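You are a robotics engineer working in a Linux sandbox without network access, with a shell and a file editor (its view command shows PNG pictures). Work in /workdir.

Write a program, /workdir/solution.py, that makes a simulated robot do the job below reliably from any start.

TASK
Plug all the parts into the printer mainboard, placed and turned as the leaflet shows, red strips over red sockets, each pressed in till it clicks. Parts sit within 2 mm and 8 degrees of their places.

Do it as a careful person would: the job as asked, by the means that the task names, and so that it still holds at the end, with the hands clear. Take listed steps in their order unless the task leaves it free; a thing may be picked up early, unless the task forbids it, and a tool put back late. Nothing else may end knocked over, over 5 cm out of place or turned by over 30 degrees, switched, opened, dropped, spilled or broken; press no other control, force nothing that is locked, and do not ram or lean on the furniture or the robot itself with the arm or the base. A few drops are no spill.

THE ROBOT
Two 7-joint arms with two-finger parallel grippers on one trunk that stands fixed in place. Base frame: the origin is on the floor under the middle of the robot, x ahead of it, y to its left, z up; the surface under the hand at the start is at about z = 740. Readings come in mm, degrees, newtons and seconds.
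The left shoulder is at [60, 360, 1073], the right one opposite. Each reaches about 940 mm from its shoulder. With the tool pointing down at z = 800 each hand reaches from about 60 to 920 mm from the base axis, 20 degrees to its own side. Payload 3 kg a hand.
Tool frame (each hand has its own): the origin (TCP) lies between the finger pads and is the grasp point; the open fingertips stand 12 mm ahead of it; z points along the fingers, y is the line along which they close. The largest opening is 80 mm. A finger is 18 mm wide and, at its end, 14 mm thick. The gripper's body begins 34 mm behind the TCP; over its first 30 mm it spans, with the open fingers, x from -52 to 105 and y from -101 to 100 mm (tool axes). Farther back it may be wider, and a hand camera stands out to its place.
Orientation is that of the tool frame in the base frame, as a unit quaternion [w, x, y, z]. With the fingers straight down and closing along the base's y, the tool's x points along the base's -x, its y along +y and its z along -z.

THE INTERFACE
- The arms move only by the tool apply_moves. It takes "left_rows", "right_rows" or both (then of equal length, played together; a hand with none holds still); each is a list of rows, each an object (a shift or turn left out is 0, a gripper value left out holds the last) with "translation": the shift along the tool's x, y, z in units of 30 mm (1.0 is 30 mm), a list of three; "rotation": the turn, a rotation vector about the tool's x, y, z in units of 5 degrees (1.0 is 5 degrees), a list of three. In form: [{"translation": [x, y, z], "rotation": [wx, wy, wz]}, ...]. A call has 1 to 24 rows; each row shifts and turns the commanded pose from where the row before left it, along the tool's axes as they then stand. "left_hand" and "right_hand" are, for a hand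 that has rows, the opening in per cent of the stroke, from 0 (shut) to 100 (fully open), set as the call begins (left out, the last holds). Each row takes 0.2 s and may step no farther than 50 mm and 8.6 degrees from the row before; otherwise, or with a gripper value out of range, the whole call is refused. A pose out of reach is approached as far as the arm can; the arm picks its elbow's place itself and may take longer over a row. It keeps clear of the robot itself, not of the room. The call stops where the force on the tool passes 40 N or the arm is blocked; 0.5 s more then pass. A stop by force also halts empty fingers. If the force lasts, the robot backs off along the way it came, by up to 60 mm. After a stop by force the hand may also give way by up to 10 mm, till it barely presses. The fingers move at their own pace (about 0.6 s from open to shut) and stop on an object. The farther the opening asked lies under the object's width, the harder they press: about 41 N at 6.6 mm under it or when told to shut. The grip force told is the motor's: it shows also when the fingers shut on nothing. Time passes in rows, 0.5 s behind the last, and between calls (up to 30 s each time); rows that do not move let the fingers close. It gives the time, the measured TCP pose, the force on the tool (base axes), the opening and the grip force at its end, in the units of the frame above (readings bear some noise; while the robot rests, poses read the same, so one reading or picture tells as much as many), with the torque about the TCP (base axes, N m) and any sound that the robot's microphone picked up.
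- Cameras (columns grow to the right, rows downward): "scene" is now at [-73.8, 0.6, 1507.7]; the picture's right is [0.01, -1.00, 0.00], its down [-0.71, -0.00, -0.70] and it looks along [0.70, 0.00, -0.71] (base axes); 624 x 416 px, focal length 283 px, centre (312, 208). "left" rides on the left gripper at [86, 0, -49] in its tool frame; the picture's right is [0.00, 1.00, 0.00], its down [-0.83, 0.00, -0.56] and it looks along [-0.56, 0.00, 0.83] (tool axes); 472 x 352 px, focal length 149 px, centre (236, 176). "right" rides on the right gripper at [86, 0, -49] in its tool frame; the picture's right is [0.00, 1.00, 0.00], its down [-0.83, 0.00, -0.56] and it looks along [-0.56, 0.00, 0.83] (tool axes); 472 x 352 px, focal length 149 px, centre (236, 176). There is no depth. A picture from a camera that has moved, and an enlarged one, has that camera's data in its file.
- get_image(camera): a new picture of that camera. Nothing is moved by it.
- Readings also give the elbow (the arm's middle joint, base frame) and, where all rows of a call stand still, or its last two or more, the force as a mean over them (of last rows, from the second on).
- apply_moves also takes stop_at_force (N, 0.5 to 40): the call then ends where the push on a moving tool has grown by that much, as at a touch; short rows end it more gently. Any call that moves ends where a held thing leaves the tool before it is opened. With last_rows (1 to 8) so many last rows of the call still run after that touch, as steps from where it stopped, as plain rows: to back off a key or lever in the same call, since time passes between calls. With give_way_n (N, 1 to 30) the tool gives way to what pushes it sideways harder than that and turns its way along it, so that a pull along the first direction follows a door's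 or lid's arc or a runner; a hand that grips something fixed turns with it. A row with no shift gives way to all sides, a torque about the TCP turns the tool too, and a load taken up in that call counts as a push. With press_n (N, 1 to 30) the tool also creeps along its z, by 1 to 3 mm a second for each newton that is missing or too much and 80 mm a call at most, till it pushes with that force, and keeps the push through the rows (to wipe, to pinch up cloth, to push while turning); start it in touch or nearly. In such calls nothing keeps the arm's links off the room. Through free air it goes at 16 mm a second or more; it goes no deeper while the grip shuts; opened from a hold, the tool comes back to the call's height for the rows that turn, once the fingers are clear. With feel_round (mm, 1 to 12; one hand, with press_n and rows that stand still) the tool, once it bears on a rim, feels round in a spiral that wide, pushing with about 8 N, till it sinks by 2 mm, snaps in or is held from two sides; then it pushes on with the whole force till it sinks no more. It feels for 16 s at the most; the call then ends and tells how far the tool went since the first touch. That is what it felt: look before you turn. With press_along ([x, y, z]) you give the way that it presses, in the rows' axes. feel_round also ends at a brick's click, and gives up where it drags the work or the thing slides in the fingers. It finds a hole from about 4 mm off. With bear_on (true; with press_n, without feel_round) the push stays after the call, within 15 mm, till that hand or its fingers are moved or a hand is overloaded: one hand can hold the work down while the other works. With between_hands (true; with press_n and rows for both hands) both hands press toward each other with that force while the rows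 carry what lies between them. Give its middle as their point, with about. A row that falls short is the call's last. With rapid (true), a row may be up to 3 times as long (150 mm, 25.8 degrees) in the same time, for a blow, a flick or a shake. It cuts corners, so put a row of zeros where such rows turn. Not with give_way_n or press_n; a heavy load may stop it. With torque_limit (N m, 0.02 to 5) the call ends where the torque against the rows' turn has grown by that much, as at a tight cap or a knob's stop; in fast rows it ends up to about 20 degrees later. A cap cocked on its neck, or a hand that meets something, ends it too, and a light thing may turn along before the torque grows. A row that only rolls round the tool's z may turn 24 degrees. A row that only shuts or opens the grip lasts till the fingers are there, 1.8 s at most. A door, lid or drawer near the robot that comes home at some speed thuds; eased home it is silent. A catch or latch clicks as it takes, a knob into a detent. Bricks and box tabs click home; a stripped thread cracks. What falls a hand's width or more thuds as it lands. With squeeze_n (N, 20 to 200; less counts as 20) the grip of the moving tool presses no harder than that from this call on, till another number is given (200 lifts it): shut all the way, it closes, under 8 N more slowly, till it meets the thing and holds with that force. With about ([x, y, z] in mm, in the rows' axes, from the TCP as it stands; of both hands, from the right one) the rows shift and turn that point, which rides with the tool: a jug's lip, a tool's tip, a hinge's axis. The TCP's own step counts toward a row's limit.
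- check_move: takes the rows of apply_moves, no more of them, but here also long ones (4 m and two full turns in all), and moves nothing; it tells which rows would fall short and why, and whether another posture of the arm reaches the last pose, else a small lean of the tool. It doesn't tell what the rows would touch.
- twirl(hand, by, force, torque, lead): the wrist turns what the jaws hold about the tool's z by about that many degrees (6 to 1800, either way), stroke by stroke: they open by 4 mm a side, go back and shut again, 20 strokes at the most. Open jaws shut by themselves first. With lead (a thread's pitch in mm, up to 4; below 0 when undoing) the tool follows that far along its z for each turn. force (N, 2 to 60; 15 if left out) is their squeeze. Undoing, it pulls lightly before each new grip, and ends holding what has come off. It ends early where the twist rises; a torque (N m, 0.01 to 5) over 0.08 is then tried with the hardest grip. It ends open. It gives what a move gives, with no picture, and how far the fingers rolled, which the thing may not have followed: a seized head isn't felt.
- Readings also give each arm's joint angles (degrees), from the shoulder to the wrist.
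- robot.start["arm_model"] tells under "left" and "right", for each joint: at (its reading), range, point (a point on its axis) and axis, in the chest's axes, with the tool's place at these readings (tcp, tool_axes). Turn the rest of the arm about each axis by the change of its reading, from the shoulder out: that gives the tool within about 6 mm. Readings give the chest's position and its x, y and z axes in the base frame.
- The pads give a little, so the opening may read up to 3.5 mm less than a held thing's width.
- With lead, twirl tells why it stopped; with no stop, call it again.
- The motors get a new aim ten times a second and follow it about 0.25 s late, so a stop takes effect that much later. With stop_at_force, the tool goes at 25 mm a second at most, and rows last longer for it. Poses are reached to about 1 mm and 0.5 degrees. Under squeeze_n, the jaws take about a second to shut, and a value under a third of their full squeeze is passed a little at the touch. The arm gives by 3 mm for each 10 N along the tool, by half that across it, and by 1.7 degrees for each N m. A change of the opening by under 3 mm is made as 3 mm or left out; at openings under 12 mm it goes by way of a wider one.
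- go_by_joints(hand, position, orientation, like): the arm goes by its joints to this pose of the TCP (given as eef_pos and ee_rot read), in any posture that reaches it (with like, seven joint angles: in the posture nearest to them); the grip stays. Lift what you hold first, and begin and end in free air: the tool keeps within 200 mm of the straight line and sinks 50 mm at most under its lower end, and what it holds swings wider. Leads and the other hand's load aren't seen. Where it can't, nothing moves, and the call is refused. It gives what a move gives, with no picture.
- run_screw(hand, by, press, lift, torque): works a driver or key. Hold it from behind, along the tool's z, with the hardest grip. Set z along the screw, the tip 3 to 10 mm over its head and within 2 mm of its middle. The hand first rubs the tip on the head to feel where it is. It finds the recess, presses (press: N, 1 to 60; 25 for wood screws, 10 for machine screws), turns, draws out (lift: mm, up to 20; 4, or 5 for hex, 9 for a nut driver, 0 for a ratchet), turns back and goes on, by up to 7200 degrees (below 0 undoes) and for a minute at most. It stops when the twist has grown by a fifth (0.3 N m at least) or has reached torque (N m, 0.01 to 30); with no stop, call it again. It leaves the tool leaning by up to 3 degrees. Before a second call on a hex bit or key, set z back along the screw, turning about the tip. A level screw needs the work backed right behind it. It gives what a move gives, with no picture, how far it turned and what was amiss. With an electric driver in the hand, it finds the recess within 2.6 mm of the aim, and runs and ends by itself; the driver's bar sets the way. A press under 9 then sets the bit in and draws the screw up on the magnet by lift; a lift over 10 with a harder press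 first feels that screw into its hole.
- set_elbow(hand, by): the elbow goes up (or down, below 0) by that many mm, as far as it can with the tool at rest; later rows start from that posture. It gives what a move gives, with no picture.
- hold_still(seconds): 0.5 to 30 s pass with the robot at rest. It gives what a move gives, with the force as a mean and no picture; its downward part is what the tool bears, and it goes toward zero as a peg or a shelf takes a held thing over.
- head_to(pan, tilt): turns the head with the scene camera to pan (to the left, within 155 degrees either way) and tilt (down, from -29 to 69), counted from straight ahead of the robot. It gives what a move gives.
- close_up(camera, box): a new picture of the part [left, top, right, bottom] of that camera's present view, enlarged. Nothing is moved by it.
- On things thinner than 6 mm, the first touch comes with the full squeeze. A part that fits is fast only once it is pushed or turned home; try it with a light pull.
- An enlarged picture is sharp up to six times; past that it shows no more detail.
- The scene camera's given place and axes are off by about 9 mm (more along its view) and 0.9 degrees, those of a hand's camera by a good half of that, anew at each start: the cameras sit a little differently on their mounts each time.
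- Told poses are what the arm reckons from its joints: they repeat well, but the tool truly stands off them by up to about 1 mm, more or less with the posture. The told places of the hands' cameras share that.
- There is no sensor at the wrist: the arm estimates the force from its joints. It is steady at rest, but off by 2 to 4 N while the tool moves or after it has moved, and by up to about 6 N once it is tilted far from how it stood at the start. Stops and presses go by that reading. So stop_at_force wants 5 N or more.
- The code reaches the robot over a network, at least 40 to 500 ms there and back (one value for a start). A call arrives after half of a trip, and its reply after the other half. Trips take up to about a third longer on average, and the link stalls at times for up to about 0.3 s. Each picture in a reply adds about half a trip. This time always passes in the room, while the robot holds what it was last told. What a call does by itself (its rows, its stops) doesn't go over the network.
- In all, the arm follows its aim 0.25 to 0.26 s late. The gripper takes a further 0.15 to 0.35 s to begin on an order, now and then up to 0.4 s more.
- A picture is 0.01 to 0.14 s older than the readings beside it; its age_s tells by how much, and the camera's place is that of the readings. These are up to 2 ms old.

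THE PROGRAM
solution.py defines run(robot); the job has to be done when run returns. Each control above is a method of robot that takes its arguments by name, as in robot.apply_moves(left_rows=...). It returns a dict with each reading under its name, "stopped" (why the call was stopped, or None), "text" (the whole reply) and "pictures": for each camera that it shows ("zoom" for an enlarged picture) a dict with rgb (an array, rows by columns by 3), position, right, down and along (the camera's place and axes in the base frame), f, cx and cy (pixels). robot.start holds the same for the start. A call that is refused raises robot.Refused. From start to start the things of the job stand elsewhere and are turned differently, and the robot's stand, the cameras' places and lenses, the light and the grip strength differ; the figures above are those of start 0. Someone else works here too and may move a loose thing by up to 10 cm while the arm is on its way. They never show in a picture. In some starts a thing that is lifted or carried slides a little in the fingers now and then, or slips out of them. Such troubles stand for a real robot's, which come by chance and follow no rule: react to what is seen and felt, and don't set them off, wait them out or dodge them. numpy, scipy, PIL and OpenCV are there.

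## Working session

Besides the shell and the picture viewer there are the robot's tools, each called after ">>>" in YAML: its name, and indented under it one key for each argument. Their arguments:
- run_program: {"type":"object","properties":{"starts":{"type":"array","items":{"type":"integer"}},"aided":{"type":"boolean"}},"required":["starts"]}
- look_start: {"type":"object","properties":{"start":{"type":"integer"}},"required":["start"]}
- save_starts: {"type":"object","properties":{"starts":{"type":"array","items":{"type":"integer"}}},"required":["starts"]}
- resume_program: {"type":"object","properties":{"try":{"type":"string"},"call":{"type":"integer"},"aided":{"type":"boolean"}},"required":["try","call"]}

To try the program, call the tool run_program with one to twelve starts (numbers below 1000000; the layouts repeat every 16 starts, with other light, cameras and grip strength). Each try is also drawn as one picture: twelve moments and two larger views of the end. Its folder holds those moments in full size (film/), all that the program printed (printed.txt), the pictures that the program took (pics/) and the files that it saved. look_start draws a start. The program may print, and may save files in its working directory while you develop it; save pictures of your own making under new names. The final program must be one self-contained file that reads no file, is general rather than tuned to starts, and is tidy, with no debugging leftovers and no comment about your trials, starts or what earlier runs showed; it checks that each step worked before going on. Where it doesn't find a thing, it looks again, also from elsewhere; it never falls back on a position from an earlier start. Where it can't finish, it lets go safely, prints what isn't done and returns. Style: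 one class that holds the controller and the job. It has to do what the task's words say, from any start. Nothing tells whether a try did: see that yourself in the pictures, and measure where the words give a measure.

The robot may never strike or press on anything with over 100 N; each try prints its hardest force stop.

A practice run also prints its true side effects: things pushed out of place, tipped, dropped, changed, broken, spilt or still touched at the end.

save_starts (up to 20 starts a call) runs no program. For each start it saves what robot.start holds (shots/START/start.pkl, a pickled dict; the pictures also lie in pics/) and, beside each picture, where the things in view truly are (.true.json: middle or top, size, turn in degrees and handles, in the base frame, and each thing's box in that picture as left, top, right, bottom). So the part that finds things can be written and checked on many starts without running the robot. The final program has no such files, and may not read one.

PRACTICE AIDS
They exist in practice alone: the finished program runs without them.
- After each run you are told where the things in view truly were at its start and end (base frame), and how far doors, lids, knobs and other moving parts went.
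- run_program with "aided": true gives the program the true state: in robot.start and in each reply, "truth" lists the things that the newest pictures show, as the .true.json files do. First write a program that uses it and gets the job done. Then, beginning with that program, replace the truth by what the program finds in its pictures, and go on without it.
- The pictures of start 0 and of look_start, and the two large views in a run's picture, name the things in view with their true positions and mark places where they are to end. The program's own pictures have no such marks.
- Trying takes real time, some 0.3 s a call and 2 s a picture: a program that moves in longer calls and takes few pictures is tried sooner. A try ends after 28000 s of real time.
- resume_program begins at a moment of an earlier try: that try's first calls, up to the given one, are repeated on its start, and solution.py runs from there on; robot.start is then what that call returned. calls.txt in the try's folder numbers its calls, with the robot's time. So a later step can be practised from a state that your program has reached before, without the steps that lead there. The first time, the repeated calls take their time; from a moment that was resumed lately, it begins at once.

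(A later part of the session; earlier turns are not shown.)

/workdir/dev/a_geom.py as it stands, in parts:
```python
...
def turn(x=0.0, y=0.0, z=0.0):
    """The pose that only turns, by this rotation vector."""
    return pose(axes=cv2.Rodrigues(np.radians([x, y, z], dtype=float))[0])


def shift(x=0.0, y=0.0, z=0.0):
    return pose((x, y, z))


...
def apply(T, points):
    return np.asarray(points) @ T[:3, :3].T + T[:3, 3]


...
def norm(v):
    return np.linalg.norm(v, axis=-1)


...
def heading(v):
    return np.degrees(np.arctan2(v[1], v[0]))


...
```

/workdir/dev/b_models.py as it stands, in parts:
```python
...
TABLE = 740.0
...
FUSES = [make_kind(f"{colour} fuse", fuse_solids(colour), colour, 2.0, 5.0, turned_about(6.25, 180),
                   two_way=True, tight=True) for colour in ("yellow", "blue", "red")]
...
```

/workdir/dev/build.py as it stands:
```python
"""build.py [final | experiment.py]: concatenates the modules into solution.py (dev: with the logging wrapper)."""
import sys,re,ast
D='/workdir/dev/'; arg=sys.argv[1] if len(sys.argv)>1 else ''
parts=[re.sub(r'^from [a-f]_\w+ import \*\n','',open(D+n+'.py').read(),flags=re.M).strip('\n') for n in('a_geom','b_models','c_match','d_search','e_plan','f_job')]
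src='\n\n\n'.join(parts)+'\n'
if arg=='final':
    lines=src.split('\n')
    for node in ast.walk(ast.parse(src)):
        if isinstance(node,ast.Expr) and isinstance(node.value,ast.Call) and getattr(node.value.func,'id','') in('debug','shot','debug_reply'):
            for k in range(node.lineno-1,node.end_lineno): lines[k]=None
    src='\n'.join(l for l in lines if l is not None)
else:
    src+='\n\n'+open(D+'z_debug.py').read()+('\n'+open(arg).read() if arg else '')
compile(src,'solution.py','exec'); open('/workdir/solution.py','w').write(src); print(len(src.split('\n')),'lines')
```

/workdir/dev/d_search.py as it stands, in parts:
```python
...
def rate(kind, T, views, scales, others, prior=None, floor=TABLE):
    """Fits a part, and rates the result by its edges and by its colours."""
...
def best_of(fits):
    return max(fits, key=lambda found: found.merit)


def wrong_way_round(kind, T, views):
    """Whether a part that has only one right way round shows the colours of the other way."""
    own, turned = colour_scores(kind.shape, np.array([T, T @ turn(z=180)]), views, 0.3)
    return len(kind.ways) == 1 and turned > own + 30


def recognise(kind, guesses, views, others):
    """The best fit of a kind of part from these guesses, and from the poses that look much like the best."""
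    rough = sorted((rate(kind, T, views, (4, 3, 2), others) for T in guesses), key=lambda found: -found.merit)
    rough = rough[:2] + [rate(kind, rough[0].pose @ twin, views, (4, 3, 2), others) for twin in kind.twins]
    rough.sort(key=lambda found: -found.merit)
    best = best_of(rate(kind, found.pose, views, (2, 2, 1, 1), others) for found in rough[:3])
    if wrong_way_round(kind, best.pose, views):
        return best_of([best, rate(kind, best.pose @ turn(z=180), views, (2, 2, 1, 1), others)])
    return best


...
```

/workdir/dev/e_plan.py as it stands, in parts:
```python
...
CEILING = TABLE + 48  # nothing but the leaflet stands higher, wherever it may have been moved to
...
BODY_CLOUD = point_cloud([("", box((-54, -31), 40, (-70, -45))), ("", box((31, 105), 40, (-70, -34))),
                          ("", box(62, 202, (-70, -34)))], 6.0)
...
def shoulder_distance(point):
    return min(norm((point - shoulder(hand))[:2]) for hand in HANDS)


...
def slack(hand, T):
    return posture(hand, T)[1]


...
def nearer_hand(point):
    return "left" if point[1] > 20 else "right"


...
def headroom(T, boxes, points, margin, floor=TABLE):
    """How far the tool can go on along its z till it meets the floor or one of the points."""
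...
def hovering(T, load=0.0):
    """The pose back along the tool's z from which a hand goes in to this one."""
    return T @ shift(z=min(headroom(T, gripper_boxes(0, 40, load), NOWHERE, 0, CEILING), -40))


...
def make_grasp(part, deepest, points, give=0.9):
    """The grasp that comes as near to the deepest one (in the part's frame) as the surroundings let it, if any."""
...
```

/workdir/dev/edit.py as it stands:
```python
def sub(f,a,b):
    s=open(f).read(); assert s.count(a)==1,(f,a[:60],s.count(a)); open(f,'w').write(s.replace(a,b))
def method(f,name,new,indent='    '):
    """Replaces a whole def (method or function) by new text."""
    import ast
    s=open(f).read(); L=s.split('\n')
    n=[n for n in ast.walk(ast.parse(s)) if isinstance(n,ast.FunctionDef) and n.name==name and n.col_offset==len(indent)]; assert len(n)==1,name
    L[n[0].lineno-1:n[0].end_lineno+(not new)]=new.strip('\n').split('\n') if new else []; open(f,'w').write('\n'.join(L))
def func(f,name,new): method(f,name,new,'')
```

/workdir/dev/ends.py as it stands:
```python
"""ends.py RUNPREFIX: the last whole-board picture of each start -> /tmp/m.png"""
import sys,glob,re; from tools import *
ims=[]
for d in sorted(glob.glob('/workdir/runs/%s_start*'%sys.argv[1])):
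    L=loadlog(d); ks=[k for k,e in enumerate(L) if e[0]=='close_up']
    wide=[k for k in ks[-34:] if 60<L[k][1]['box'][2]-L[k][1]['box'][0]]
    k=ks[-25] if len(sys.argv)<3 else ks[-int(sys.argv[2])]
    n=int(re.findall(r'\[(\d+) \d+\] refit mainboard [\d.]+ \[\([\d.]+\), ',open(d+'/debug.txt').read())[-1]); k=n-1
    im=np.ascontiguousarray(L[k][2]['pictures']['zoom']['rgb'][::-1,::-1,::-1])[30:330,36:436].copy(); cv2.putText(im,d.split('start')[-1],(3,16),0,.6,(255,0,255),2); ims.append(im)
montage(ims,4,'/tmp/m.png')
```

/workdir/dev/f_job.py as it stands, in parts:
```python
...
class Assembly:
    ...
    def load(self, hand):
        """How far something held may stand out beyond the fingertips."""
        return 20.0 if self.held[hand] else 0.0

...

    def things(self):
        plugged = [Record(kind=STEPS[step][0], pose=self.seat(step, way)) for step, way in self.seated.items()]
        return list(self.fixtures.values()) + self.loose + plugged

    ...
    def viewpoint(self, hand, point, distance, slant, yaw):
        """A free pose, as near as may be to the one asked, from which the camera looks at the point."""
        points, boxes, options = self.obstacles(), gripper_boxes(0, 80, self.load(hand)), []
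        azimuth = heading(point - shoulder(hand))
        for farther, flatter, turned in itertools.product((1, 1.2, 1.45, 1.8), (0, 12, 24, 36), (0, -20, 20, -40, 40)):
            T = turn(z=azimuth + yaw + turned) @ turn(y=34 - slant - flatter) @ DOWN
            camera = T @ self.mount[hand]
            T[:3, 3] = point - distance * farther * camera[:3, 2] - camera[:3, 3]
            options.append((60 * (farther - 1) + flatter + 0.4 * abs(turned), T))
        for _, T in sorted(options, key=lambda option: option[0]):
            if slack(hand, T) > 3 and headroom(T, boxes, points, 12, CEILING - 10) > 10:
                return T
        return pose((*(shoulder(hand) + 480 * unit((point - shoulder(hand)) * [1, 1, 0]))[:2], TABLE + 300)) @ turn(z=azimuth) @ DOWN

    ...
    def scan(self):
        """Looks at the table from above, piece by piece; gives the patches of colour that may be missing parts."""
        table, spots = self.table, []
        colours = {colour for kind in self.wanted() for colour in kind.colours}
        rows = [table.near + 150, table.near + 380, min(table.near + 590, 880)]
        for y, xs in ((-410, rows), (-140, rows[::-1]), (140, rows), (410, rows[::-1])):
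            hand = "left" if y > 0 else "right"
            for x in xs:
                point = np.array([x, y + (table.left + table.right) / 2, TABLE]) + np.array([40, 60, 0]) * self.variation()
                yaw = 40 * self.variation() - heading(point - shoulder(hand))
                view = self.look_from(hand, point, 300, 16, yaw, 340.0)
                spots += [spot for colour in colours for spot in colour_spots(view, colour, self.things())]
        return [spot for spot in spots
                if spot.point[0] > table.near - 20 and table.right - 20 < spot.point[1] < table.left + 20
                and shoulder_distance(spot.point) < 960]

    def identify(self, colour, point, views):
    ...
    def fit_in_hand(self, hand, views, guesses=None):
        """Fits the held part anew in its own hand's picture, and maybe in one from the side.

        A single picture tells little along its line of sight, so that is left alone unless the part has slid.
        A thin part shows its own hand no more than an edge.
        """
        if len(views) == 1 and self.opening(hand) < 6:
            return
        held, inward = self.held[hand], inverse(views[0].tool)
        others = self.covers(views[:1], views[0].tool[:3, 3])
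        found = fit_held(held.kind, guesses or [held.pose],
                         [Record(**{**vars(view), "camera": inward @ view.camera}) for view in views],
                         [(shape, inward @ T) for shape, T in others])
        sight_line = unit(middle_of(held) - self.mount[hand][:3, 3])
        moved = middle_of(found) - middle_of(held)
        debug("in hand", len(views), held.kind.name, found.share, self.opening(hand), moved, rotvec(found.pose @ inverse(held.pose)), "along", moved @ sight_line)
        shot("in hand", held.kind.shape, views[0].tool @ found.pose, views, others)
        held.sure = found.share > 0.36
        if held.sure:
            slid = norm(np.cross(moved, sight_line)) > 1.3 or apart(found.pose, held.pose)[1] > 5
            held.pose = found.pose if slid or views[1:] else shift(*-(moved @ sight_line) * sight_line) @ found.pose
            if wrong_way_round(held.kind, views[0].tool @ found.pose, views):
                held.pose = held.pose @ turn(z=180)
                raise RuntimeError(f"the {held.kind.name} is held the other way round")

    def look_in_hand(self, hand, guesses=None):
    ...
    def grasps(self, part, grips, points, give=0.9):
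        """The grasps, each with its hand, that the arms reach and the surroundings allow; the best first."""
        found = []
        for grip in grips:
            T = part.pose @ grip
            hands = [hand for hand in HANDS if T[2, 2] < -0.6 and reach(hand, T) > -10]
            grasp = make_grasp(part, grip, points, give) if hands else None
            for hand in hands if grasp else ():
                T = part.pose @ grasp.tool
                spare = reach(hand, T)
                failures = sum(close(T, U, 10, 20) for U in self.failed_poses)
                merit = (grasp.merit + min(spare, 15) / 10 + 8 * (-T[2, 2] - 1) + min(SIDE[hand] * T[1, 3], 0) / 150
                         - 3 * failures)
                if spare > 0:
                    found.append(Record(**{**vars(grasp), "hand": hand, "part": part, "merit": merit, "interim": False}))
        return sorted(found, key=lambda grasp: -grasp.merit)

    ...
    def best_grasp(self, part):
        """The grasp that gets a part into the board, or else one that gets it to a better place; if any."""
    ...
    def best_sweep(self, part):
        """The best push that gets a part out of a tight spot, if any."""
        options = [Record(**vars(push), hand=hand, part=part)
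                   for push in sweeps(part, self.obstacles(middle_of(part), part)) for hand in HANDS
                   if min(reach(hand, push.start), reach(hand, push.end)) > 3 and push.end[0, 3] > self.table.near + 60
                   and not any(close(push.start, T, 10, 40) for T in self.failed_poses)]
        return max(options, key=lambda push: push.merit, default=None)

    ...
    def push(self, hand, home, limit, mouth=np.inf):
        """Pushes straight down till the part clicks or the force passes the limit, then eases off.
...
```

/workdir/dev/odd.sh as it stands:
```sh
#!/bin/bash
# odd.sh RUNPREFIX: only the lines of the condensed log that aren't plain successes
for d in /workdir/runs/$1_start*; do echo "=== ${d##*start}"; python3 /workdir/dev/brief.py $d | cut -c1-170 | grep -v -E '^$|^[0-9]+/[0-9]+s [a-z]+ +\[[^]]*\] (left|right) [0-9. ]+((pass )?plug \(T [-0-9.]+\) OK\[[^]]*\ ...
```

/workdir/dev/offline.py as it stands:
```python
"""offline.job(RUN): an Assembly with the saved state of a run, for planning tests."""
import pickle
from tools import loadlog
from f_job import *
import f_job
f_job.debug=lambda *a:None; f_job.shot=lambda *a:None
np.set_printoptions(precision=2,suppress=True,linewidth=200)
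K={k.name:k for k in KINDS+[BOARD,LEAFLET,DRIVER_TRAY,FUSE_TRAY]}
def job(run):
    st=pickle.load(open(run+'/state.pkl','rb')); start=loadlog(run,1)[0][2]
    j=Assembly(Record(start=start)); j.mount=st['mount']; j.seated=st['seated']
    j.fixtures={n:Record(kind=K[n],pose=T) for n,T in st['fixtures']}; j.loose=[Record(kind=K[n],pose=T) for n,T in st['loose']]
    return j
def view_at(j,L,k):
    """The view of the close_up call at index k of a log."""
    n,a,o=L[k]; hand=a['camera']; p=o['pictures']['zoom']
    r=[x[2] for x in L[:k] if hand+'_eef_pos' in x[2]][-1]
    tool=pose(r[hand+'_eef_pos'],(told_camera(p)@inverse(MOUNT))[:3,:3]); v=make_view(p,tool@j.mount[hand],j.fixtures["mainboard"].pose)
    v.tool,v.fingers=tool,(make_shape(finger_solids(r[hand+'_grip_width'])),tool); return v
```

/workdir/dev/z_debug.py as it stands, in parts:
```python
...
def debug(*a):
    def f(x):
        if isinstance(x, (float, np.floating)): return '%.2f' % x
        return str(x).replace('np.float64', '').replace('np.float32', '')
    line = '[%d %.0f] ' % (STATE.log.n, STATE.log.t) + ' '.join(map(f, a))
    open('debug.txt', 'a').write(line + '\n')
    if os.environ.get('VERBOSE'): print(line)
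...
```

View /tmp/m.png

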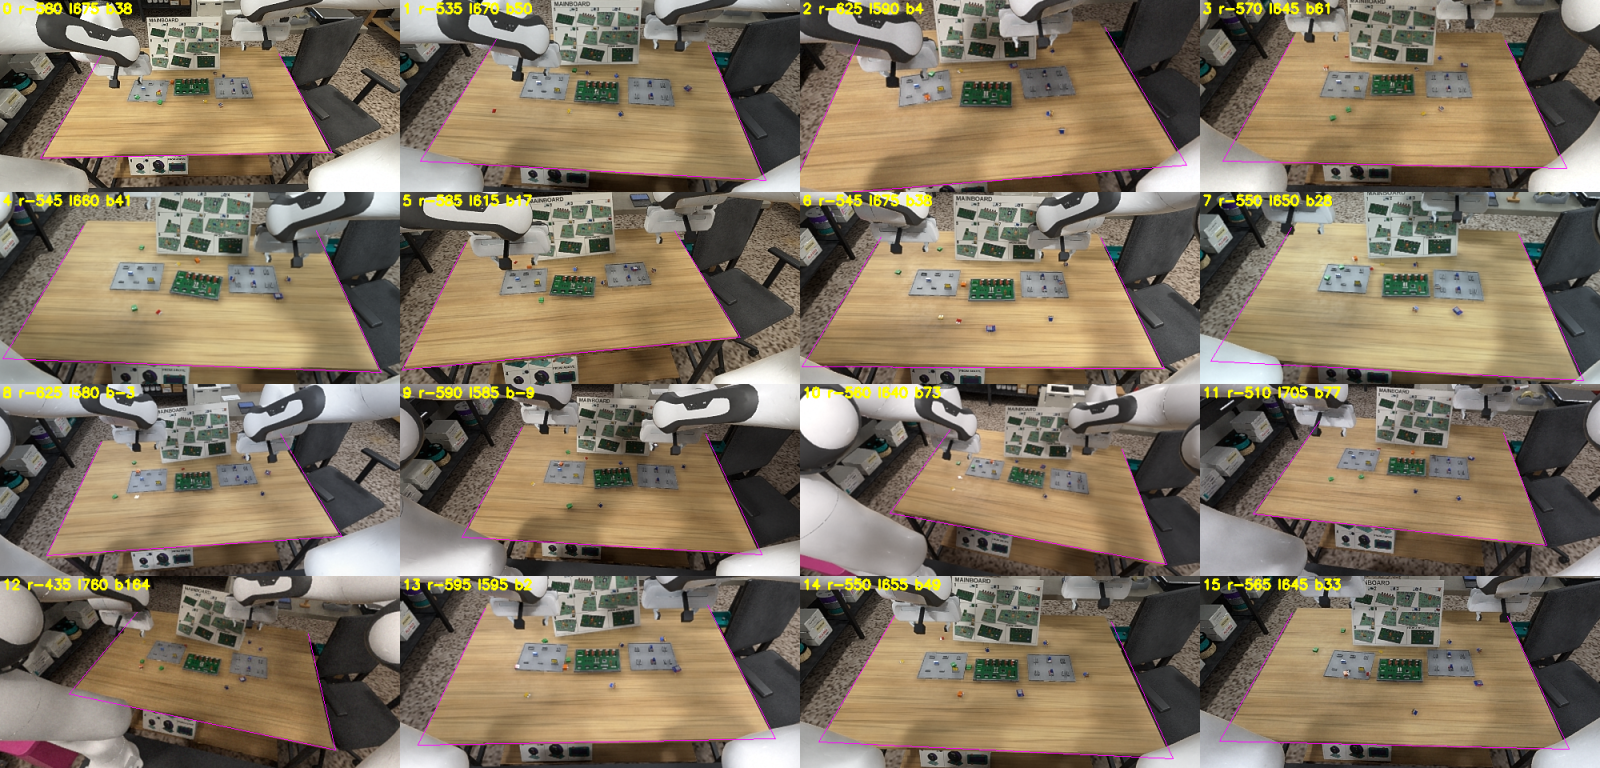

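```bash
cd /workdir/dev; cat > /tmp/e9.py <<'EOF'
from edit import *
sub('d_search.py','''    best = best_of(rate(kind, found.pose, views, (2, 2, 1, 1), others) for found in rough[:3])
    if wrong_way_round(kind, best.pose, views):
        return best_of([best, rate(kind, best.pose @ turn(z=180), views, (2, 2, 1, 1), others)])
    return best
''','''    return better_way(best_of(rate(kind, found.pose, views, (2, 2, 1, 1), others) for found in rough[:3]), views, others)
''')
sub('d_search.py','''def recognise(kind''','''def better_way(found, views, others, lead=1.0):
    """The fit of the same part turned round, or turned over if that is better by the lead; else the fit given."""
    kind = found.kind
    if wrong_way_round(kind, found.pose, views):
        return rate(kind, found.pose @ turn(z=180), views, (2, 2, 1, 1), others)
    rivals = [rate(kind, found.pose @ twin, views, (2, 2, 1, 1), others) for twin in kind.twins if twin[2, 2] < 0.9]
    return max([found] + rivals, key=lambda rival: rival.merit * (lead if rival is found else 1))


def recognise(kind''')
f='f_job.py'
sub(f,'''            if wrong_way_round(held.kind, views[0].tool @ found.pose, views):
                held.pose = held.pose @ turn(z=180)
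                raise RuntimeError(f"the {held.kind.name} is held the other way round")
''','''            seen = rate(held.kind, views[0].tool @ found.pose, views, (2, 1, 1), others)
            better = better_way(seen, views, others, 1.3)
            if better is not seen:
                held.pose = inward @ better.pose
                raise RuntimeError(f"the {held.kind.name} is held another way round than it seemed")
''')
sub(f,'''    def things(self):''','''    def over_table(self, T):
        """Whether the gripper at this pose keeps within the table's sides, beyond which the furniture may stand."""
        across = apply(T, BODY_CLOUD)[:, 1]
        return self.table.right - 35 < across.min() and across.max() < self.table.left + 35

    def things(self):''')
sub(f,'''            if slack(hand, T) > 3 and headroom(T, boxes, points, 12, CEILING - 10) > 10:
''','''            if slack(hand, T) > 3 and self.over_table(T) and headroom(T, boxes, points, 12, CEILING - 10) > 10:
''')
sub(f,'''        return [spot for spot in spots
                if spot.point[0] > table.near - 20 and table.right - 20 < spot.point[1] < table.left + 20
                and shoulder_distance(spot.point) < 960]
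''','''        return [spot for spot in spots if spot.point[0] > table.near - 20 and table.right < spot.point[1] < table.left
                and shoulder_distance(spot.point) < 960]
''')
sub(f,'''            grasp = make_grasp(part, grip, points, give) if hands else None
''','''            grasp = make_grasp(part, grip, points, give) if hands and self.over_table(hovering(T)) else None
''')
sub(f,'''push.end[0, 3] > self.table.near + 60
                   and not any(''','''push.end[0, 3] > self.table.near + 60
                   and self.over_table(push.start) and self.over_table(push.end)
                   and not any(''')
EOF
PYTHONPATH=.:$PYTHONPATH python3 /tmp/e9.py; cat > /tmp/v.py <<'EOF'
from tools import *
from offline import *
import time
j=job('/workdir/runs/023_start105'); j.seated={}; j.loose=[]; print(j.table,len(BODY_CLOUD))
for p in [(880,-585),(880,-540),(880,-480),(500,-570),(500,570),(700,-400)]:
    p=np.array([*p,750.]); h=nearer_hand(p); o=[]
    for yaw in (-35,35):
        T=j.viewpoint(h,p,135,34,yaw); c=T@j.mount[h]; o.append((T[:3,3].round(),round(norm(c[:3,3]-p)),round(apply(T,BODY_CLOUD)[:,1].min()),round(heading(c[:,2]))))
    g=[]
    for yaw in (0,45,90):
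        f=Record(kind=FUSES[0],pose=shift(*p[:2],TABLE)@turn(z=yaw)@FUSES[0].rests[1]); j.loose=[f]; t=time.time(); r=j.best_grasp(f); g.append(r and round(r.merit,1))
    print(p,o,g,'%.1fs'%(time.time()-t))
EOF
PYTHONPATH=.:$PYTHONPATH python3 /tmp/v.py | cut -c1-220; python3 t_rec.py 2>&1 | tail -5 | cut -c1-200; cat evalrec.py | head -12
```

```text
namespace(near=np.float64(230.0), right=np.float64(-590.0), left=np.float64(585.0)) 2002
[ 880. -585.  750.] [(array([ 867., -543.,  830.]), 162, -590, -70), (array([ 523., -487., 1040.]), 563, -593, -15)] [np.float64(0.6), np.float64(2.8), np.float64(-0.1)] 1.0s
[ 880. -540.  750.] [(array([ 863., -519.,  837.]), 162, -604, -47), (array([ 811., -516.,  847.]), 196, -617, -17)] [np.float64(1.3), np.float64(3.2), np.float64(1.3)] 1.1s
[ 880. -480.  750.] [(array([ 876., -473.,  819.]), 135, -563, -43), (array([ 873., -481.,  819.]), 135, -592, 27)] [np.float64(3.1), np.float64(3.7), np.float64(5.3)] 0.1s
[ 500. -570.  750.] [(array([ 501., -562.,  841.]), 162, -618, -80), (array([ 428., -525.,  893.]), 243, -624, -30)] [np.float64(8.4), 4, np.float64(2.9)] 1.1s
[500. 570. 750.] [(array([ 493.,  567., 1040.]), 355, 462, 24), (array([494., 570., 810.]), 135, 451, 80)] [4, 4, np.float64(2.9)] 1.2s
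[ 700. -400.  750.] [(array([ 707., -403.,  819.]), 135, -501, -39), (array([ 705., -394.,  819.]), 135, -497, 31)] [np.float64(8.4), np.float64(8.4), np.float64(8.4)] 0.1s
  spots [(array([819., 302., 750.]), 177)]
  spots [(array([819., 311., 750.]), 147)]
red [827.96 301.31 741.51] [('red fuse', np.float64(0.55), 97, array([830.58, 302.03, 741.6 ]), array([-0.97, -0.23,  0.05]))]
1.0605342388153076 ('left', np.float64(19.054253525632827), array([880.35, 323.73, 755.79]), array([ 0.39, -0.68, -0.62]), array([858.35, 323.73, 755.79]))
None
"""evalrec.py STARTS...: recognition on the dataset; writes /tmp/rec_S.pkl"""
import sys,time,os
os.environ['OMP_NUM_THREADS']='1';os.environ['OPENBLAS_NUM_THREADS']='1'
from tools import *
from e_plan import *
import f_job
cv2.setNumThreads(1)
f_job.debug=lambda*a:None; f_job.shot=lambda*a:None
K={k.name:k for k in KINDS+[BOARD,LEAFLET,DRIVER_TRAY,FUSE_TRAY]}
def world(D):
    job=f_job.Assembly.__new__(f_job.Assembly); job.loose=[]; job.seated={}; job.fixtures={}
    for n,T in D['fixtures']:
```

```bash
cd /workdir/dev; sed -n 12,45p evalrec.py | cut -c1-200; timeout 300 python3 evalrec.py 32 2>&1 | tail -16 | cut -c1-170
```

```text
    for n,T in D['fixtures']:
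        e=[e for e in D['truth'] if e['name'].endswith(n)][0]
        if 'tray' in n: T=pose((*e['centre'][:2],TABLE))@turn(z=e['yaw'])
        job.fixtures[n]=Record(kind=K[n],pose=T)
    return job
def colour_of(p):
    n=p['truth']['name']
    if n!='blade fuse': return K[n].colour
    def a(c):
        t=0
        for v in p['views']:
            u,w=project(v,np.array(p['truth']['centre'])).astype(int); t+=colour_map(v,c)[max(w-25,0):w+25,max(u-25,0):u+25].sum()
        return t
    return max(('yellow','blue','red'),key=a)
def error(f,e):
    if f is None: return 99,99,99
    if f.kind.name.split()[-1]!=e['name'].split()[-1]: return 88,88,88
    c=apply(f.pose,f.kind.middle); tilt=np.degrees(np.arccos(np.clip(f.pose[2,2],-1,1)))
    ys=[abs(wrap(heading((f.pose@turn(z=w))[:,0])-e['yaw'])) for w in ((0,180) if f.kind.two_way else (0,))]
    return norm(c-e['centre']),abs(tilt-e['tilt']),min(ys) if abs(f.pose[2,0])<.99 else 0
if __name__=='__main__':
  for s in map(int,sys.argv[1:]):
    D=loaddata(s); job=world(D); out=[]
    for i,p in enumerate(D['parts']):
        t=time.time(); e=p['truth']; views=p['views']; col=colour_of(p)
        for v in views: v.fingers=(make_shape(finger_solids(80)),v.tool)
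        point=np.array(e['centre'])+[2,2,0]; spots=[]
        for v in views:
            seen=colour_spots(v,col,job.things())
            if seen: spots.append(max(seen,key=lambda s:s.area/(1+(norm(s.point-point)/12)**2))); point=crossing(spots)
        found=sorted(job.identify(col,point,views),key=lambda f:-f.merit) if spots else []
        f=found[0] if found else None; er=error(f,e)
        out.append(dict(i=i,err=er,t=time.time()-t,col=col,found=[(g.kind.name,g.pose,g.share,g.colours,g.merit) for g in found],truth=e))
    pickle.dump(out,open('/tmp/rec_%d.pkl'%s,'wb'))
Traceback (most recent call last):
  File "/workdir/dev/evalrec.py", line 36, in <module>
    t=time.time(); e=p['truth']; views=p['views']; col=colour_of(p)
                                                       ~~~~~~~~~^^^
  File "/workdir/dev/evalrec.py", line 19, in colour_of
    if n!='blade fuse': return K[n].colour
                               ^^^^^^^^^^^
AttributeError: 'types.SimpleNamespace' object has no attribute 'colour'. Did you mean: 'colours'?
```

```bash
cd /workdir/dev; sed -i "s/return K\[n\].colour$/return K[n].colours[0]/; s/if f.kind.two_way else/if len(f.kind.ways)>1 else/; s/job.fixtures={}$/job.fixtures={}; job.held={}/" evalrec.py; sed -i "s/for v in views: v.fingers=(make_shape(finger_solids(80)),v.tool)/for v in views: v.fingers=(make_shape(finger_solids(80)),v.tool); v.board=None/" evalrec.py; (timeout 550 python3 evalrec.py 32 33 34 35 36 37 2>&1 | tail -3 & timeout 550 python3 evalrec.py 38 39 40 41 42 43 2>&1 | tail -3; wait); python3 - <<'EOF'
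import pickle,numpy as np
n=0
for s in range(32,44):
    for o in pickle.load(open('/tmp/rec_%d.pkl'%s,'rb')):
        n+=1
        if o['err'][0]>3 or o['err'][1]>8 or o['err'][2]>12: print(s,o['i'],o['truth']['name'],np.round(o['err']),[(f[0][:6],round(f[2],2),round(f[4])) for f in o['found']])
print(n)
EOF
```

```text
    if view.board is not None:
       ^^^^^^^^^^
AttributeError: 'types.SimpleNamespace' object has no attribute 'board'
    if view.board is not None:
       ^^^^^^^^^^
AttributeError: 'types.SimpleNamespace' object has no attribute 'board'
35 6 stepper driver [99 99 99] []
156
```

```bash
cd /workdir/dev; rm /tmp/rec_*.pkl; sed -i "s/views=p\['views'\]; col=colour_of(p)/views=p['views']; [setattr(v,'board',None) for v in views]; col=colour_of(p)/" evalrec.py; (timeout 550 python3 evalrec.py 32 33 34 35 36 37 2>&1 | tail -3 & timeout 550 python3 evalrec.py 38 39 40 41 42 43 2>&1 | tail -3; wait); python3 - <<'EOF'
import pickle,numpy as np
n=0
for s in range(32,44):
    for o in pickle.load(open('/tmp/rec_%d.pkl'%s,'rb')):
        n+=1
        if o['err'][0]>3 or o['err'][1]>8 or o['err'][2]>12: print(s,o['i'],o['truth']['name'],np.round(o['err']),[(f[0][:6],round(f[2],2),round(f[4])) for f in o['found']])
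print(n)
EOF
```

```text
35 6 stepper driver [99 99 99] []
156
```

```bash
cd /workdir; python3 dev/build.py; mkdir -p backup/025; cp dev/[a-f]_*.py backup/025/
```

```text
2095 lines
```

>>> run_program:
  starts: [103,108,109,110,111,112,113,114]

```text
start 103: the program ran to its end; ended at 1486 s after 1081 calls; force stops 0; side effects: none; picture: runs/025_start103/film.png
truly, at the start (base frame, mm): printer mainboard middle [601.0, 28.0, 752.0], turned -86.0 degrees; stepper driver middle [600.0, -105.0, 751.0], turned 8.0 degrees; stepper driver middle [663.0, -190.0, 757.0], turned 90.0 degrees; stepper driver middle [732.0, -11.0, 747.0], turned 95.0 degrees; stepper driver middle [479.0, -15.0, 747.0], turned -30.0 degrees; stepper driver middle [587.0, -190.0, 757.0], turned -90.0 degrees; wireless module middle [482.0, -178.0, 747.0], turned 130.0 degrees; heater relay middle [748.0, 273.0, 748.0], turned 118.0 degrees; memory card middle [585.0, 228.0, 760.0], turned -90.0 degrees; terminal block middle [616.0, 366.0, 750.0], turned -109.0 degrees; terminal block middle [685.0, 322.0, 750.0], turned -56.0 degrees; blade fuse middle [729.0, 142.0, 742.0], turned -105.0 degrees; blade fuse middle [627.0, 321.0, 756.0], turned -90.0 degrees; blade fuse middle [688.0, 188.0, 750.0], turned -36.0 degrees; fuse tray middle [625.0, 290.0, 748.0], turned -90.0 degrees; driver tray middle [625.0, -190.0, 746.0], turned -90.0 degrees
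truly, at the end (base frame, mm): printer mainboard middle [601.0, 27.0, 752.0], turned -86.0 degrees; stepper driver middle [638.0, -15.0, 766.0], turned -86.0 degrees; stepper driver middle [634.0, 43.0, 766.0], turned -86.0 degrees; stepper driver middle [640.0, -44.0, 766.0], turned -86.0 degrees; stepper driver middle [636.0, 14.0, 766.0], turned -86.0 degrees; stepper driver middle [632.0, 72.0, 766.0], turned -86.0 degrees; wireless module middle [579.0, -42.0, 761.0], turned -86.0 degrees; heater relay middle [595.0, 29.0, 765.0], turned -86.0 degrees; memory card middle [559.0, -5.0, 769.0], turned -86.0 degrees; terminal block middle [630.0, 105.0, 766.0], turned -86.0 degrees; terminal block middle [594.0, 102.0, 766.0], turned -87.0 degrees; blade fuse middle [556.0, 100.0, 764.0], turned -86.0 degrees; blade fuse middle [558.0, 65.0, 764.0], turned -87.0 degrees; fuse tray middle [627.0, 286.0, 748.0], turned -90.0 degrees; driver tray middle [625.0, -190.0, 746.0], turned -90.0 degrees
All parts are plugged in.

start 108: the program ran to its end; ended at 1578 s after 1194 calls; force stops 0; side effects: none; picture: runs/025_start108/film.png
truly, at the start (base frame, mm): printer mainboard middle [619.0, 164.0, 752.0], turned -91.0 degrees; stepper driver middle [873.0, -82.0, 747.0], turned 163.0 degrees; stepper driver middle [713.0, -90.0, 757.0], turned 90.0 degrees; stepper driver middle [490.0, 10.0, 747.0], turned -151.0 degrees; stepper driver middle [822.0, -152.0, 747.0], turned 73.0 degrees; stepper driver middle [637.0, -90.0, 757.0], turned -90.0 degrees; wireless module middle [560.0, -64.0, 747.0], turned -148.0 degrees; heater relay middle [522.0, 485.0, 748.0], turned -142.0 degrees; memory card middle [635.0, 328.0, 760.0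], turned -90.0 degrees; terminal block middle [538.0, 376.0, 746.0], turned 64.0 degrees; terminal block middle [565.0, 499.0, 746.0], turned -89.0 degrees; blade fuse middle [732.0, 562.0, 742.0], turned -92.0 degrees; blade fuse middle [677.0, 421.0, 756.0], turned -90.0 degrees; blade fuse middle [748.0, 295.0, 751.0], turned -136.0 degrees; driver tray middle [675.0, -90.0, 746.0], turned -90.0 degrees; fuse tray middle [675.0, 390.0, 748.0], turned -90.0 degrees
truly, at the end (base frame, mm): printer mainboard middle [619.0, 164.0, 752.0], turned -91.0 degrees; stepper driver middle [652.0, 90.0, 766.0], turned -91.0 degrees; stepper driver middle [653.0, 148.0, 766.0], turned -91.0 degrees; stepper driver middle [654.0, 206.0, 766.0], turned -91.0 degrees; stepper driver middle [652.0, 119.0, 766.0], turned -91.0 degrees; wireless module middle [592.0, 97.0, 761.0], turned -91.0 degrees; heater relay middle [614.0, 167.0, 765.0], turned -91.0 degrees; memory card middle [575.0, 135.0, 769.0], turned -91.0 degrees; terminal block middle [619.0, 239.0, 766.0], turned 89.0 degrees; terminal block middle [655.0, 239.0, 766.0], turned 89.0 degrees; fuse tray middle [675.0, 390.0, 748.0], turned -90.0 degrees
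All parts are plugged in.

start 109: the program ran to its end; ended at 1556 s after 1179 calls; force stops 0; side effects: none; picture: runs/025_start109/film.png
truly, at the start (base frame, mm): printer mainboard middle [600.0, 0.0, 752.0], turned -90.0 degrees; stepper driver middle [694.0, -110.0, 747.0], turned -124.0 degrees; stepper driver middle [663.0, -240.0, 757.0], turned 90.0 degrees; stepper driver middle [466.0, -61.0, 747.0], turned 65.0 degrees; stepper driver middle [731.0, -307.0, 747.0], turned 96.0 degrees; stepper driver middle [587.0, -240.0, 757.0], turned -90.0 degrees; wireless module middle [545.0, -330.0, 749.0], turned 20.0 degrees; heater relay middle [561.0, 132.0, 748.0], turned -25.0 degrees; memory card middle [583.0, 180.0, 760.0], turned -94.0 degrees; terminal block middle [606.0, 125.0, 746.0], turned -86.0 degrees; terminal block middle [722.0, 242.0, 750.0], turned 43.0 degrees; blade fuse middle [428.0, 271.0, 742.0], turned 158.0 degrees; blade fuse middle [631.0, 270.0, 756.0], turned -94.0 degrees; blade fuse middle [566.0, 337.0, 751.0], turned 176.0 degrees; driver tray middle [625.0, -240.0, 746.0], turned -90.0 degrees; fuse tray middle [627.0, 239.0, 748.0], turned -94.0 degrees
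truly, at the end (base frame, mm): printer mainboard middle [599.0, -1.0, 752.0], turned -90.0 degrees; stepper driver middle [632.0, -76.0, 766.0], turned -90.0 degrees; stepper driver middle [633.0, 11.0, 766.0], turned -90.0 degrees; stepper driver middle [633.0, -18.0, 766.0], turned -90.0 degrees; stepper driver middle [632.0, -47.0, 766.0], turned -90.0 degrees; stepper driver middle [633.0, 40.0, 766.0], turned -90.0 degrees; wireless module middle [573.0, -69.0, 761.0], turned -90.0 degrees; heater relay middle [593.0, 1.0, 765.0], turned 90.0 degrees; memory card middle [555.0, -31.0, 768.0], turned -91.0 degrees; terminal block middle [597.0, 74.0, 766.0], turned 90.0 degrees; terminal block middle [633.0, 73.0, 766.0], turned 90.0 degrees; blade fuse middle [559.0, 74.0, 764.0], turned 90.0 degrees; blade fuse middle [559.0, 6.0, 764.0], turned 90.0 degrees; driver tray middle [625.0, -240.0, 746.0], turned -90.0 degrees; fuse tray middle [631.0, 241.0, 748.0], turned -93.0 degrees
All parts are plugged in.

start 110: the program ran to its end; ended at 1284 s after 989 calls; force stops 0; side effects: none; picture: runs/025_start110/film.png
truly, at the start (base frame, mm): printer mainboard middle [600.0, 50.0, 752.0], turned -90.0 degrees; stepper driver middle [729.0, 100.0, 747.0], turned -152.0 degrees; stepper driver middle [663.0, -190.0, 757.0], turned 90.0 degrees; stepper driver middle [583.0, -342.0, 747.0], turned 29.0 degrees; stepper driver middle [789.0, -188.0, 747.0], turned 98.0 degrees; stepper driver middle [587.0, -190.0, 757.0], turned -90.0 degrees; wireless module middle [475.0, -51.0, 747.0], turned 102.0 degrees; heater relay middle [462.0, 188.0, 748.0], turned -106.0 degrees; memory card middle [585.0, 228.0, 760.0], turned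 -90.0 degrees; terminal block middle [623.0, 245.0, 750.0], turned -54.0 degrees; terminal block middle [612.0, 174.0, 746.0], turned 86.0 degrees; blade fuse middle [643.0, 488.0, 742.0], turned 34.0 degrees; blade fuse middle [627.0, 321.0, 756.0], turned -90.0 degrees; blade fuse middle [810.0, 335.0, 742.0], turned 24.0 degrees; fuse tray middle [625.0, 290.0, 748.0], turned -90.0 degrees; driver tray middle [625.0, -190.0, 746.0], turned -90.0 degrees
truly, at the end (base frame, mm): printer mainboard middle [600.0, 50.0, 752.0], turned -90.0 degrees; stepper driver middle [634.0, -24.0, 766.0], turned -90.0 degrees; stepper driver middle [634.0, 63.0, 766.0], turned -90.0 degrees; stepper driver middle [634.0, 34.0, 766.0], turned -90.0 degrees; stepper driver middle [634.0, 5.0, 766.0], turned -90.0 degrees; wireless module middle [574.0, -18.0, 761.0], turned -90.0 degrees; heater relay middle [594.0, 52.0, 765.0], turned 89.0 degrees; memory card middle [556.0, 21.0, 768.0], turned -91.0 degrees; terminal block middle [634.0, 125.0, 766.0], turned -90.0 degrees; terminal block middle [598.0, 125.0, 766.0], turned -91.0 degrees; blade fuse middle [560.0, 126.0, 764.0], turned -90.0 degrees; blade fuse middle [560.0, 91.0, 764.0], turned -91.0 degrees; blade fuse middle [560.0, 58.0, 764.0], turned 90.0 degrees; fuse tray middle [627.0, 287.0, 748.0], turned -90.0 degrees; driver tray middle [625.0, -190.0, 746.0], turned -90.0 degrees
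All parts are plugged in.

start 111: the program ran to its end; ended at 1500 s after 982 calls; force stops 0; side effects: none; picture: runs/025_start111/film.png
truly, at the start (base frame, mm): printer mainboard middle [571.0, 33.0, 752.0], turned -90.0 degrees; stepper driver middle [763.0, -201.0, 747.0], turned -120.0 degrees; stepper driver middle [663.0, -190.0, 757.0], turned 90.0 degrees; stepper driver middle [706.0, -339.0, 747.0], turned 27.0 degrees; stepper driver middle [362.0, -28.0, 747.0], turned -113.0 degrees; stepper driver middle [587.0, -190.0, 757.0], turned -90.0 degrees; wireless module middle [508.0, -296.0, 747.0], turned 8.0 degrees; heater relay middle [539.0, 264.0, 752.0], turned -81.0 degrees; memory card middle [557.0, 200.0, 760.0], turned -94.0 degrees; terminal block middle [831.0, 339.0, 746.0], turned 87.0 degrees; terminal block middle [687.0, 440.0, 746.0], turned -106.0 degrees; blade fuse middle [683.0, 131.0, 742.0], turned 58.0 degrees; blade fuse middle [605.0, 289.0, 756.0], turned -94.0 degrees; blade fuse middle [543.0, 169.0, 751.0], turned -171.0 degrees; fuse tray middle [601.0, 259.0, 748.0], turned -94.0 degrees; driver tray middle [625.0, -190.0, 746.0], turned -90.0 degrees
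truly, at the end (base frame, mm): printer mainboard middle [569.0, 34.0, 752.0], turned -90.0 degrees; stepper driver middle [603.0, -40.0, 766.0], turned -90.0 degrees; stepper driver middle [603.0, 47.0, 766.0], turned -91.0 degrees; stepper driver middle [603.0, 18.0, 766.0], turned -90.0 degrees; stepper driver middle [603.0, -11.0, 766.0], turned -91.0 degrees; stepper driver middle [604.0, 76.0, 766.0], turned -90.0 degrees; wireless module middle [543.0, -34.0, 761.0], turned -90.0 degrees; heater relay middle [564.0, 36.0, 765.0], turned 90.0 degrees; memory card middle [525.0, 4.0, 768.0], turned -91.0 degrees; terminal block middle [568.0, 109.0, 766.0], turned -90.0 degrees; terminal block middle [604.0, 109.0, 766.0], turned -91.0 degrees; blade fuse middle [530.0, 109.0, 764.0], turned -90.0 degrees; blade fuse middle [530.0, 75.0, 764.0], turned -92.0 degrees; blade fuse middle [529.0, 41.0, 764.0], turned -90.0 degrees; fuse tray middle [599.0, 256.0, 748.0], turned -94.0 degrees; driver tray middle [625.0, -190.0, 746.0], turned -90.0 degrees
All parts are plugged in.

start 112: the program ran to its end; ended at 1702 s after 1016 calls; force stops 0; side effects: none; picture: runs/025_start112/film.png
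truly, at the start (base frame, mm): printer mainboard middle [682.0, 38.0, 752.0], turned -89.0 degrees; stepper driver middle [775.0, -149.0, 747.0], turned 168.0 degrees; stepper driver middle [713.0, -190.0, 757.0], turned 90.0 degrees; stepper driver middle [795.0, -100.0, 747.0], turned 29.0 degrees; stepper driver middle [546.0, -113.0, 747.0], turned 28.0 degrees; stepper driver middle [637.0, -190.0, 757.0], turned -90.0 degrees; wireless module middle [677.0, -254.0, 751.0], turned 99.0 degrees; heater relay middle [723.0, 154.0, 748.0], turned -102.0 degrees; memory card middle [620.0, 212.0, 760.0], turned -92.0 degrees; terminal block middle [606.0, 323.0, 750.0], turned 151.0 degrees; terminal block middle [571.0, 200.0, 750.0], turned -107.0 degrees; blade fuse middle [578.0, -32.0, 742.0], turned -20.0 degrees; blade fuse middle [666.0, 303.0, 756.0], turned -93.0 degrees; blade fuse middle [650.0, 212.0, 746.0], turned 152.0 degrees; fuse tray middle [662.0, 272.0, 748.0], turned -92.0 degrees; driver tray middle [675.0, -190.0, 746.0], turned -90.0 degrees
truly, at the end (base frame, mm): printer mainboard middle [682.0, 39.0, 752.0], turned -89.0 degrees; stepper driver middle [717.0, -35.0, 766.0], turned -90.0 degrees; stepper driver middle [716.0, 23.0, 766.0], turned -89.0 degrees; stepper driver middle [717.0, -6.0, 766.0], turned -89.0 degrees; stepper driver middle [716.0, 81.0, 766.0], turned -90.0 degrees; stepper driver middle [716.0, 52.0, 766.0], turned -89.0 degrees; wireless module middle [657.0, -30.0, 761.0], turned -89.0 degrees; heater relay middle [676.0, 41.0, 765.0], turned -89.0 degrees; memory card middle [638.0, 8.0, 769.0], turned -89.0 degrees; terminal block middle [679.0, 114.0, 766.0], turned -89.0 degrees; terminal block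 middle [715.0, 114.0, 766.0], turned -89.0 degrees; blade fuse middle [641.0, 113.0, 764.0], turned 91.0 degrees; blade fuse middle [642.0, 79.0, 764.0], turned -90.0 degrees; blade fuse middle [642.0, 45.0, 764.0], turned -88.0 degrees; fuse tray middle [667.0, 270.0, 748.0], turned -92.0 degrees; driver tray middle [675.0, -190.0, 746.0], turned -90.0 degrees
All parts are plugged in.

start 113: the program ran to its end; ended at 1906 s after 1378 calls; force stops 0; side effects: none; picture: runs/025_start113/film.png
truly, at the start (base frame, mm): printer mainboard middle [600.0, 50.0, 752.0], turned -90.0 degrees; stepper driver middle [721.0, 103.0, 747.0], turned 90.0 degrees; stepper driver middle [663.0, -190.0, 757.0], turned 90.0 degrees; stepper driver middle [486.0, -58.0, 747.0], turned 129.0 degrees; stepper driver middle [712.0, -37.0, 747.0], turned 125.0 degrees; stepper driver middle [587.0, -190.0, 757.0], turned -90.0 degrees; wireless module middle [652.0, -365.0, 747.0], turned 40.0 degrees; heater relay middle [759.0, 357.0, 748.0], turned -156.0 degrees; memory card middle [585.0, 228.0, 760.0], turned -90.0 degrees; terminal block middle [735.0, 172.0, 746.0], turned -101.0 degrees; terminal block middle [721.0, 439.0, 746.0], turned -87.0 degrees; blade fuse middle [487.0, 158.0, 742.0], turned 174.0 degrees; blade fuse middle [627.0, 321.0, 756.0], turned -90.0 degrees; blade fuse middle [465.0, 477.0, 742.0], turned 3.0 degrees; driver tray middle [625.0, -190.0, 746.0], turned -90.0 degrees; fuse tray middle [625.0, 290.0, 748.0], turned -90.0 degrees
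truly, at the end (base frame, mm): printer mainboard middle [600.0, 50.0, 752.0], turned -90.0 degrees; stepper driver middle [633.0, 5.0, 766.0], turned -91.0 degrees; stepper driver middle [634.0, 63.0, 766.0], turned -90.0 degrees; stepper driver middle [633.0, -24.0, 766.0], turned -91.0 degrees; stepper driver middle [633.0, 34.0, 766.0], turned -90.0 degrees; wireless module middle [573.0, -17.0, 762.0], turned -90.0 degrees; heater relay middle [594.0, 52.0, 765.0], turned 90.0 degrees; memory card middle [555.0, 21.0, 768.0], turned -90.0 degrees; terminal block middle [598.0, 125.0, 766.0], turned -91.0 degrees; terminal block middle [634.0, 125.0, 766.0], turned -91.0 degrees; blade fuse middle [560.0, 126.0, 764.0], turned 90.0 degrees; blade fuse middle [560.0, 92.0, 764.0], turned -90.0 degrees; blade fuse middle [560.0, 58.0, 764.0], turned 90.0 degrees; fuse tray middle [625.0, 290.0, 748.0], turned -90.0 degrees; driver tray middle [625.0, -190.0, 746.0], turned -90.0 degrees
All parts are plugged in.

start 114: the program ran to its end; ended at 1454 s after 1080 calls; force stops 0; side effects: none; picture: runs/025_start114/film.png
truly, at the start (base frame, mm): printer mainboard middle [578.0, 4.0, 752.0], turned -97.0 degrees; stepper driver middle [813.0, -305.0, 747.0], turned -142.0 degrees; stepper driver middle [663.0, -240.0, 757.0], turned 90.0 degrees; stepper driver middle [386.0, -245.0, 747.0], turned 175.0 degrees; stepper driver middle [461.0, -219.0, 747.0], turned 71.0 degrees; stepper driver middle [587.0, -240.0, 757.0], turned -90.0 degrees; wireless module middle [728.0, -119.0, 747.0], turned 15.0 degrees; heater relay middle [574.0, 229.0, 753.0], turned 16.0 degrees; memory card middle [608.0, 180.0, 760.0], turned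 -83.0 degrees; terminal block middle [880.0, 227.0, 746.0], turned -57.0 degrees; terminal block middle [707.0, 225.0, 752.0], turned -124.0 degrees; blade fuse middle [723.0, 109.0, 742.0], turned 39.0 degrees; blade fuse middle [638.0, 277.0, 756.0], turned -83.0 degrees; driver tray middle [625.0, -240.0, 746.0], turned -90.0 degrees; fuse tray middle [640.0, 246.0, 748.0], turned -83.0 degrees; leaflet middle [870.0, -16.0, 873.0], turned -92.0 degrees
truly, at the end (base frame, mm): printer mainboard middle [578.0, 3.0, 752.0], turned -97.0 degrees; stepper driver middle [602.0, -75.0, 766.0], turned -97.0 degrees; stepper driver middle [613.0, 12.0, 766.0], turned -97.0 degrees; stepper driver middle [610.0, -17.0, 766.0], turned -97.0 degrees; stepper driver middle [606.0, -46.0, 766.0], turned -97.0 degrees; stepper driver middle [617.0, 41.0, 766.0], turned -97.0 degrees; wireless module middle [544.0, -61.0, 761.0], turned -97.0 degrees; heater relay middle [572.0, 6.0, 765.0], turned 83.0 degrees; memory card middle [531.0, -21.0, 769.0], turned -98.0 degrees; terminal block middle [585.0, 78.0, 766.0], turned 83.0 degrees; terminal block middle [621.0, 73.0, 766.0], turned -97.0 degrees; blade fuse middle [548.0, 83.0, 764.0], turned 84.0 degrees; blade fuse middle [543.0, 49.0, 764.0], turned -98.0 degrees; fuse tray middle [640.0, 243.0, 748.0], turned -83.0 degrees; driver tray middle [626.0, -240.0, 746.0], turned -90.0 degrees
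All parts are plugged in.
```

```bash
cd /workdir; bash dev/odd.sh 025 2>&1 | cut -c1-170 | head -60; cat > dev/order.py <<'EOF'
"""order.py PREFIX: the order in which the parts were seated in each try."""
import sys,glob,re
for d in sorted(glob.glob('/workdir/runs/%s_start*'%sys.argv[1])):
    print(d.split('/')[-1],' '.join(m[:3] for m in re.findall(r'SEATED (\w+)',open(d+'/debug.txt').read())))
EOF
python3 dev/order.py 025; python3 dev/ends.py 025
```

```text
=== 103
868/1185s red [688 187 749] left 3.22 29 
 872 !! advance Run the red fuse isn't where it was 
=== 108
1010/1335s memor [635 327 759 ] left 16.00 1 plug 
 1033 !! advance Run the memory card is held another way round than it seemed plug 
 1050 !! advance Run the memory card is held another way round than it seemed plug 
 1071 !! advance Run the memory card is held another way round than it seemed put 
=== 109
331/434s stepp [ 694 -110 747] left 9.48 28 pass plug 
 365 !! advance Run a move was stopped: stopped in row 5 (right hand): the held thing left the too 
682/895s termi [605 124 746] left 8.21 25 pass plug 
 716 !! advance Run a move was stopped: stopped in row 9 (right hand): the held thing left the too 
774/1048s termi [492. 40 750] right 11.26 
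 785 !! advance Run a move was stopped: stopped in row 9 (right hand): the held thing left the too 
=== 110
=== 111
=== 112
=== 113
272/356s stepp [485 -57 747] right 11.50 pass 
 289 !! advance Run a move was stopped: stopped in row 11 (right hand): the held thing left the to 
 586 !! advance Run no stepper driver is found that can be taken 
809/1180s heate [405 49 747] left 11.14 2 pass 
 824 !! advance Run a move was stopped: stopped in row 6 (left hand): the held thing left the tool 
=== 114
750/1030s yello [721 109 744] left 7.19 26 
 763 !! advance Run the fingers missed the yellow fuse 
025_start103 ste ste ste ste ste wir hea ter ter yel blu red mem
025_start108 ste ste ste ste ste wir hea ter ter yel blu red mem
025_start109 ste ste ste ste ste wir hea ter ter yel blu red mem
025_start110 ste ste ste ste ste wir hea ter ter yel blu red mem
025_start111 ste ste ste ste ste wir hea ter ter yel blu red mem
025_start112 ste ste ste ste ste wir hea ter ter yel blu red mem
025_start113 ste ste ste ste ste wir hea ter ter yel blu red mem
025_start114 ste ste ste ste ste wir hea ter ter yel blu red mem
```

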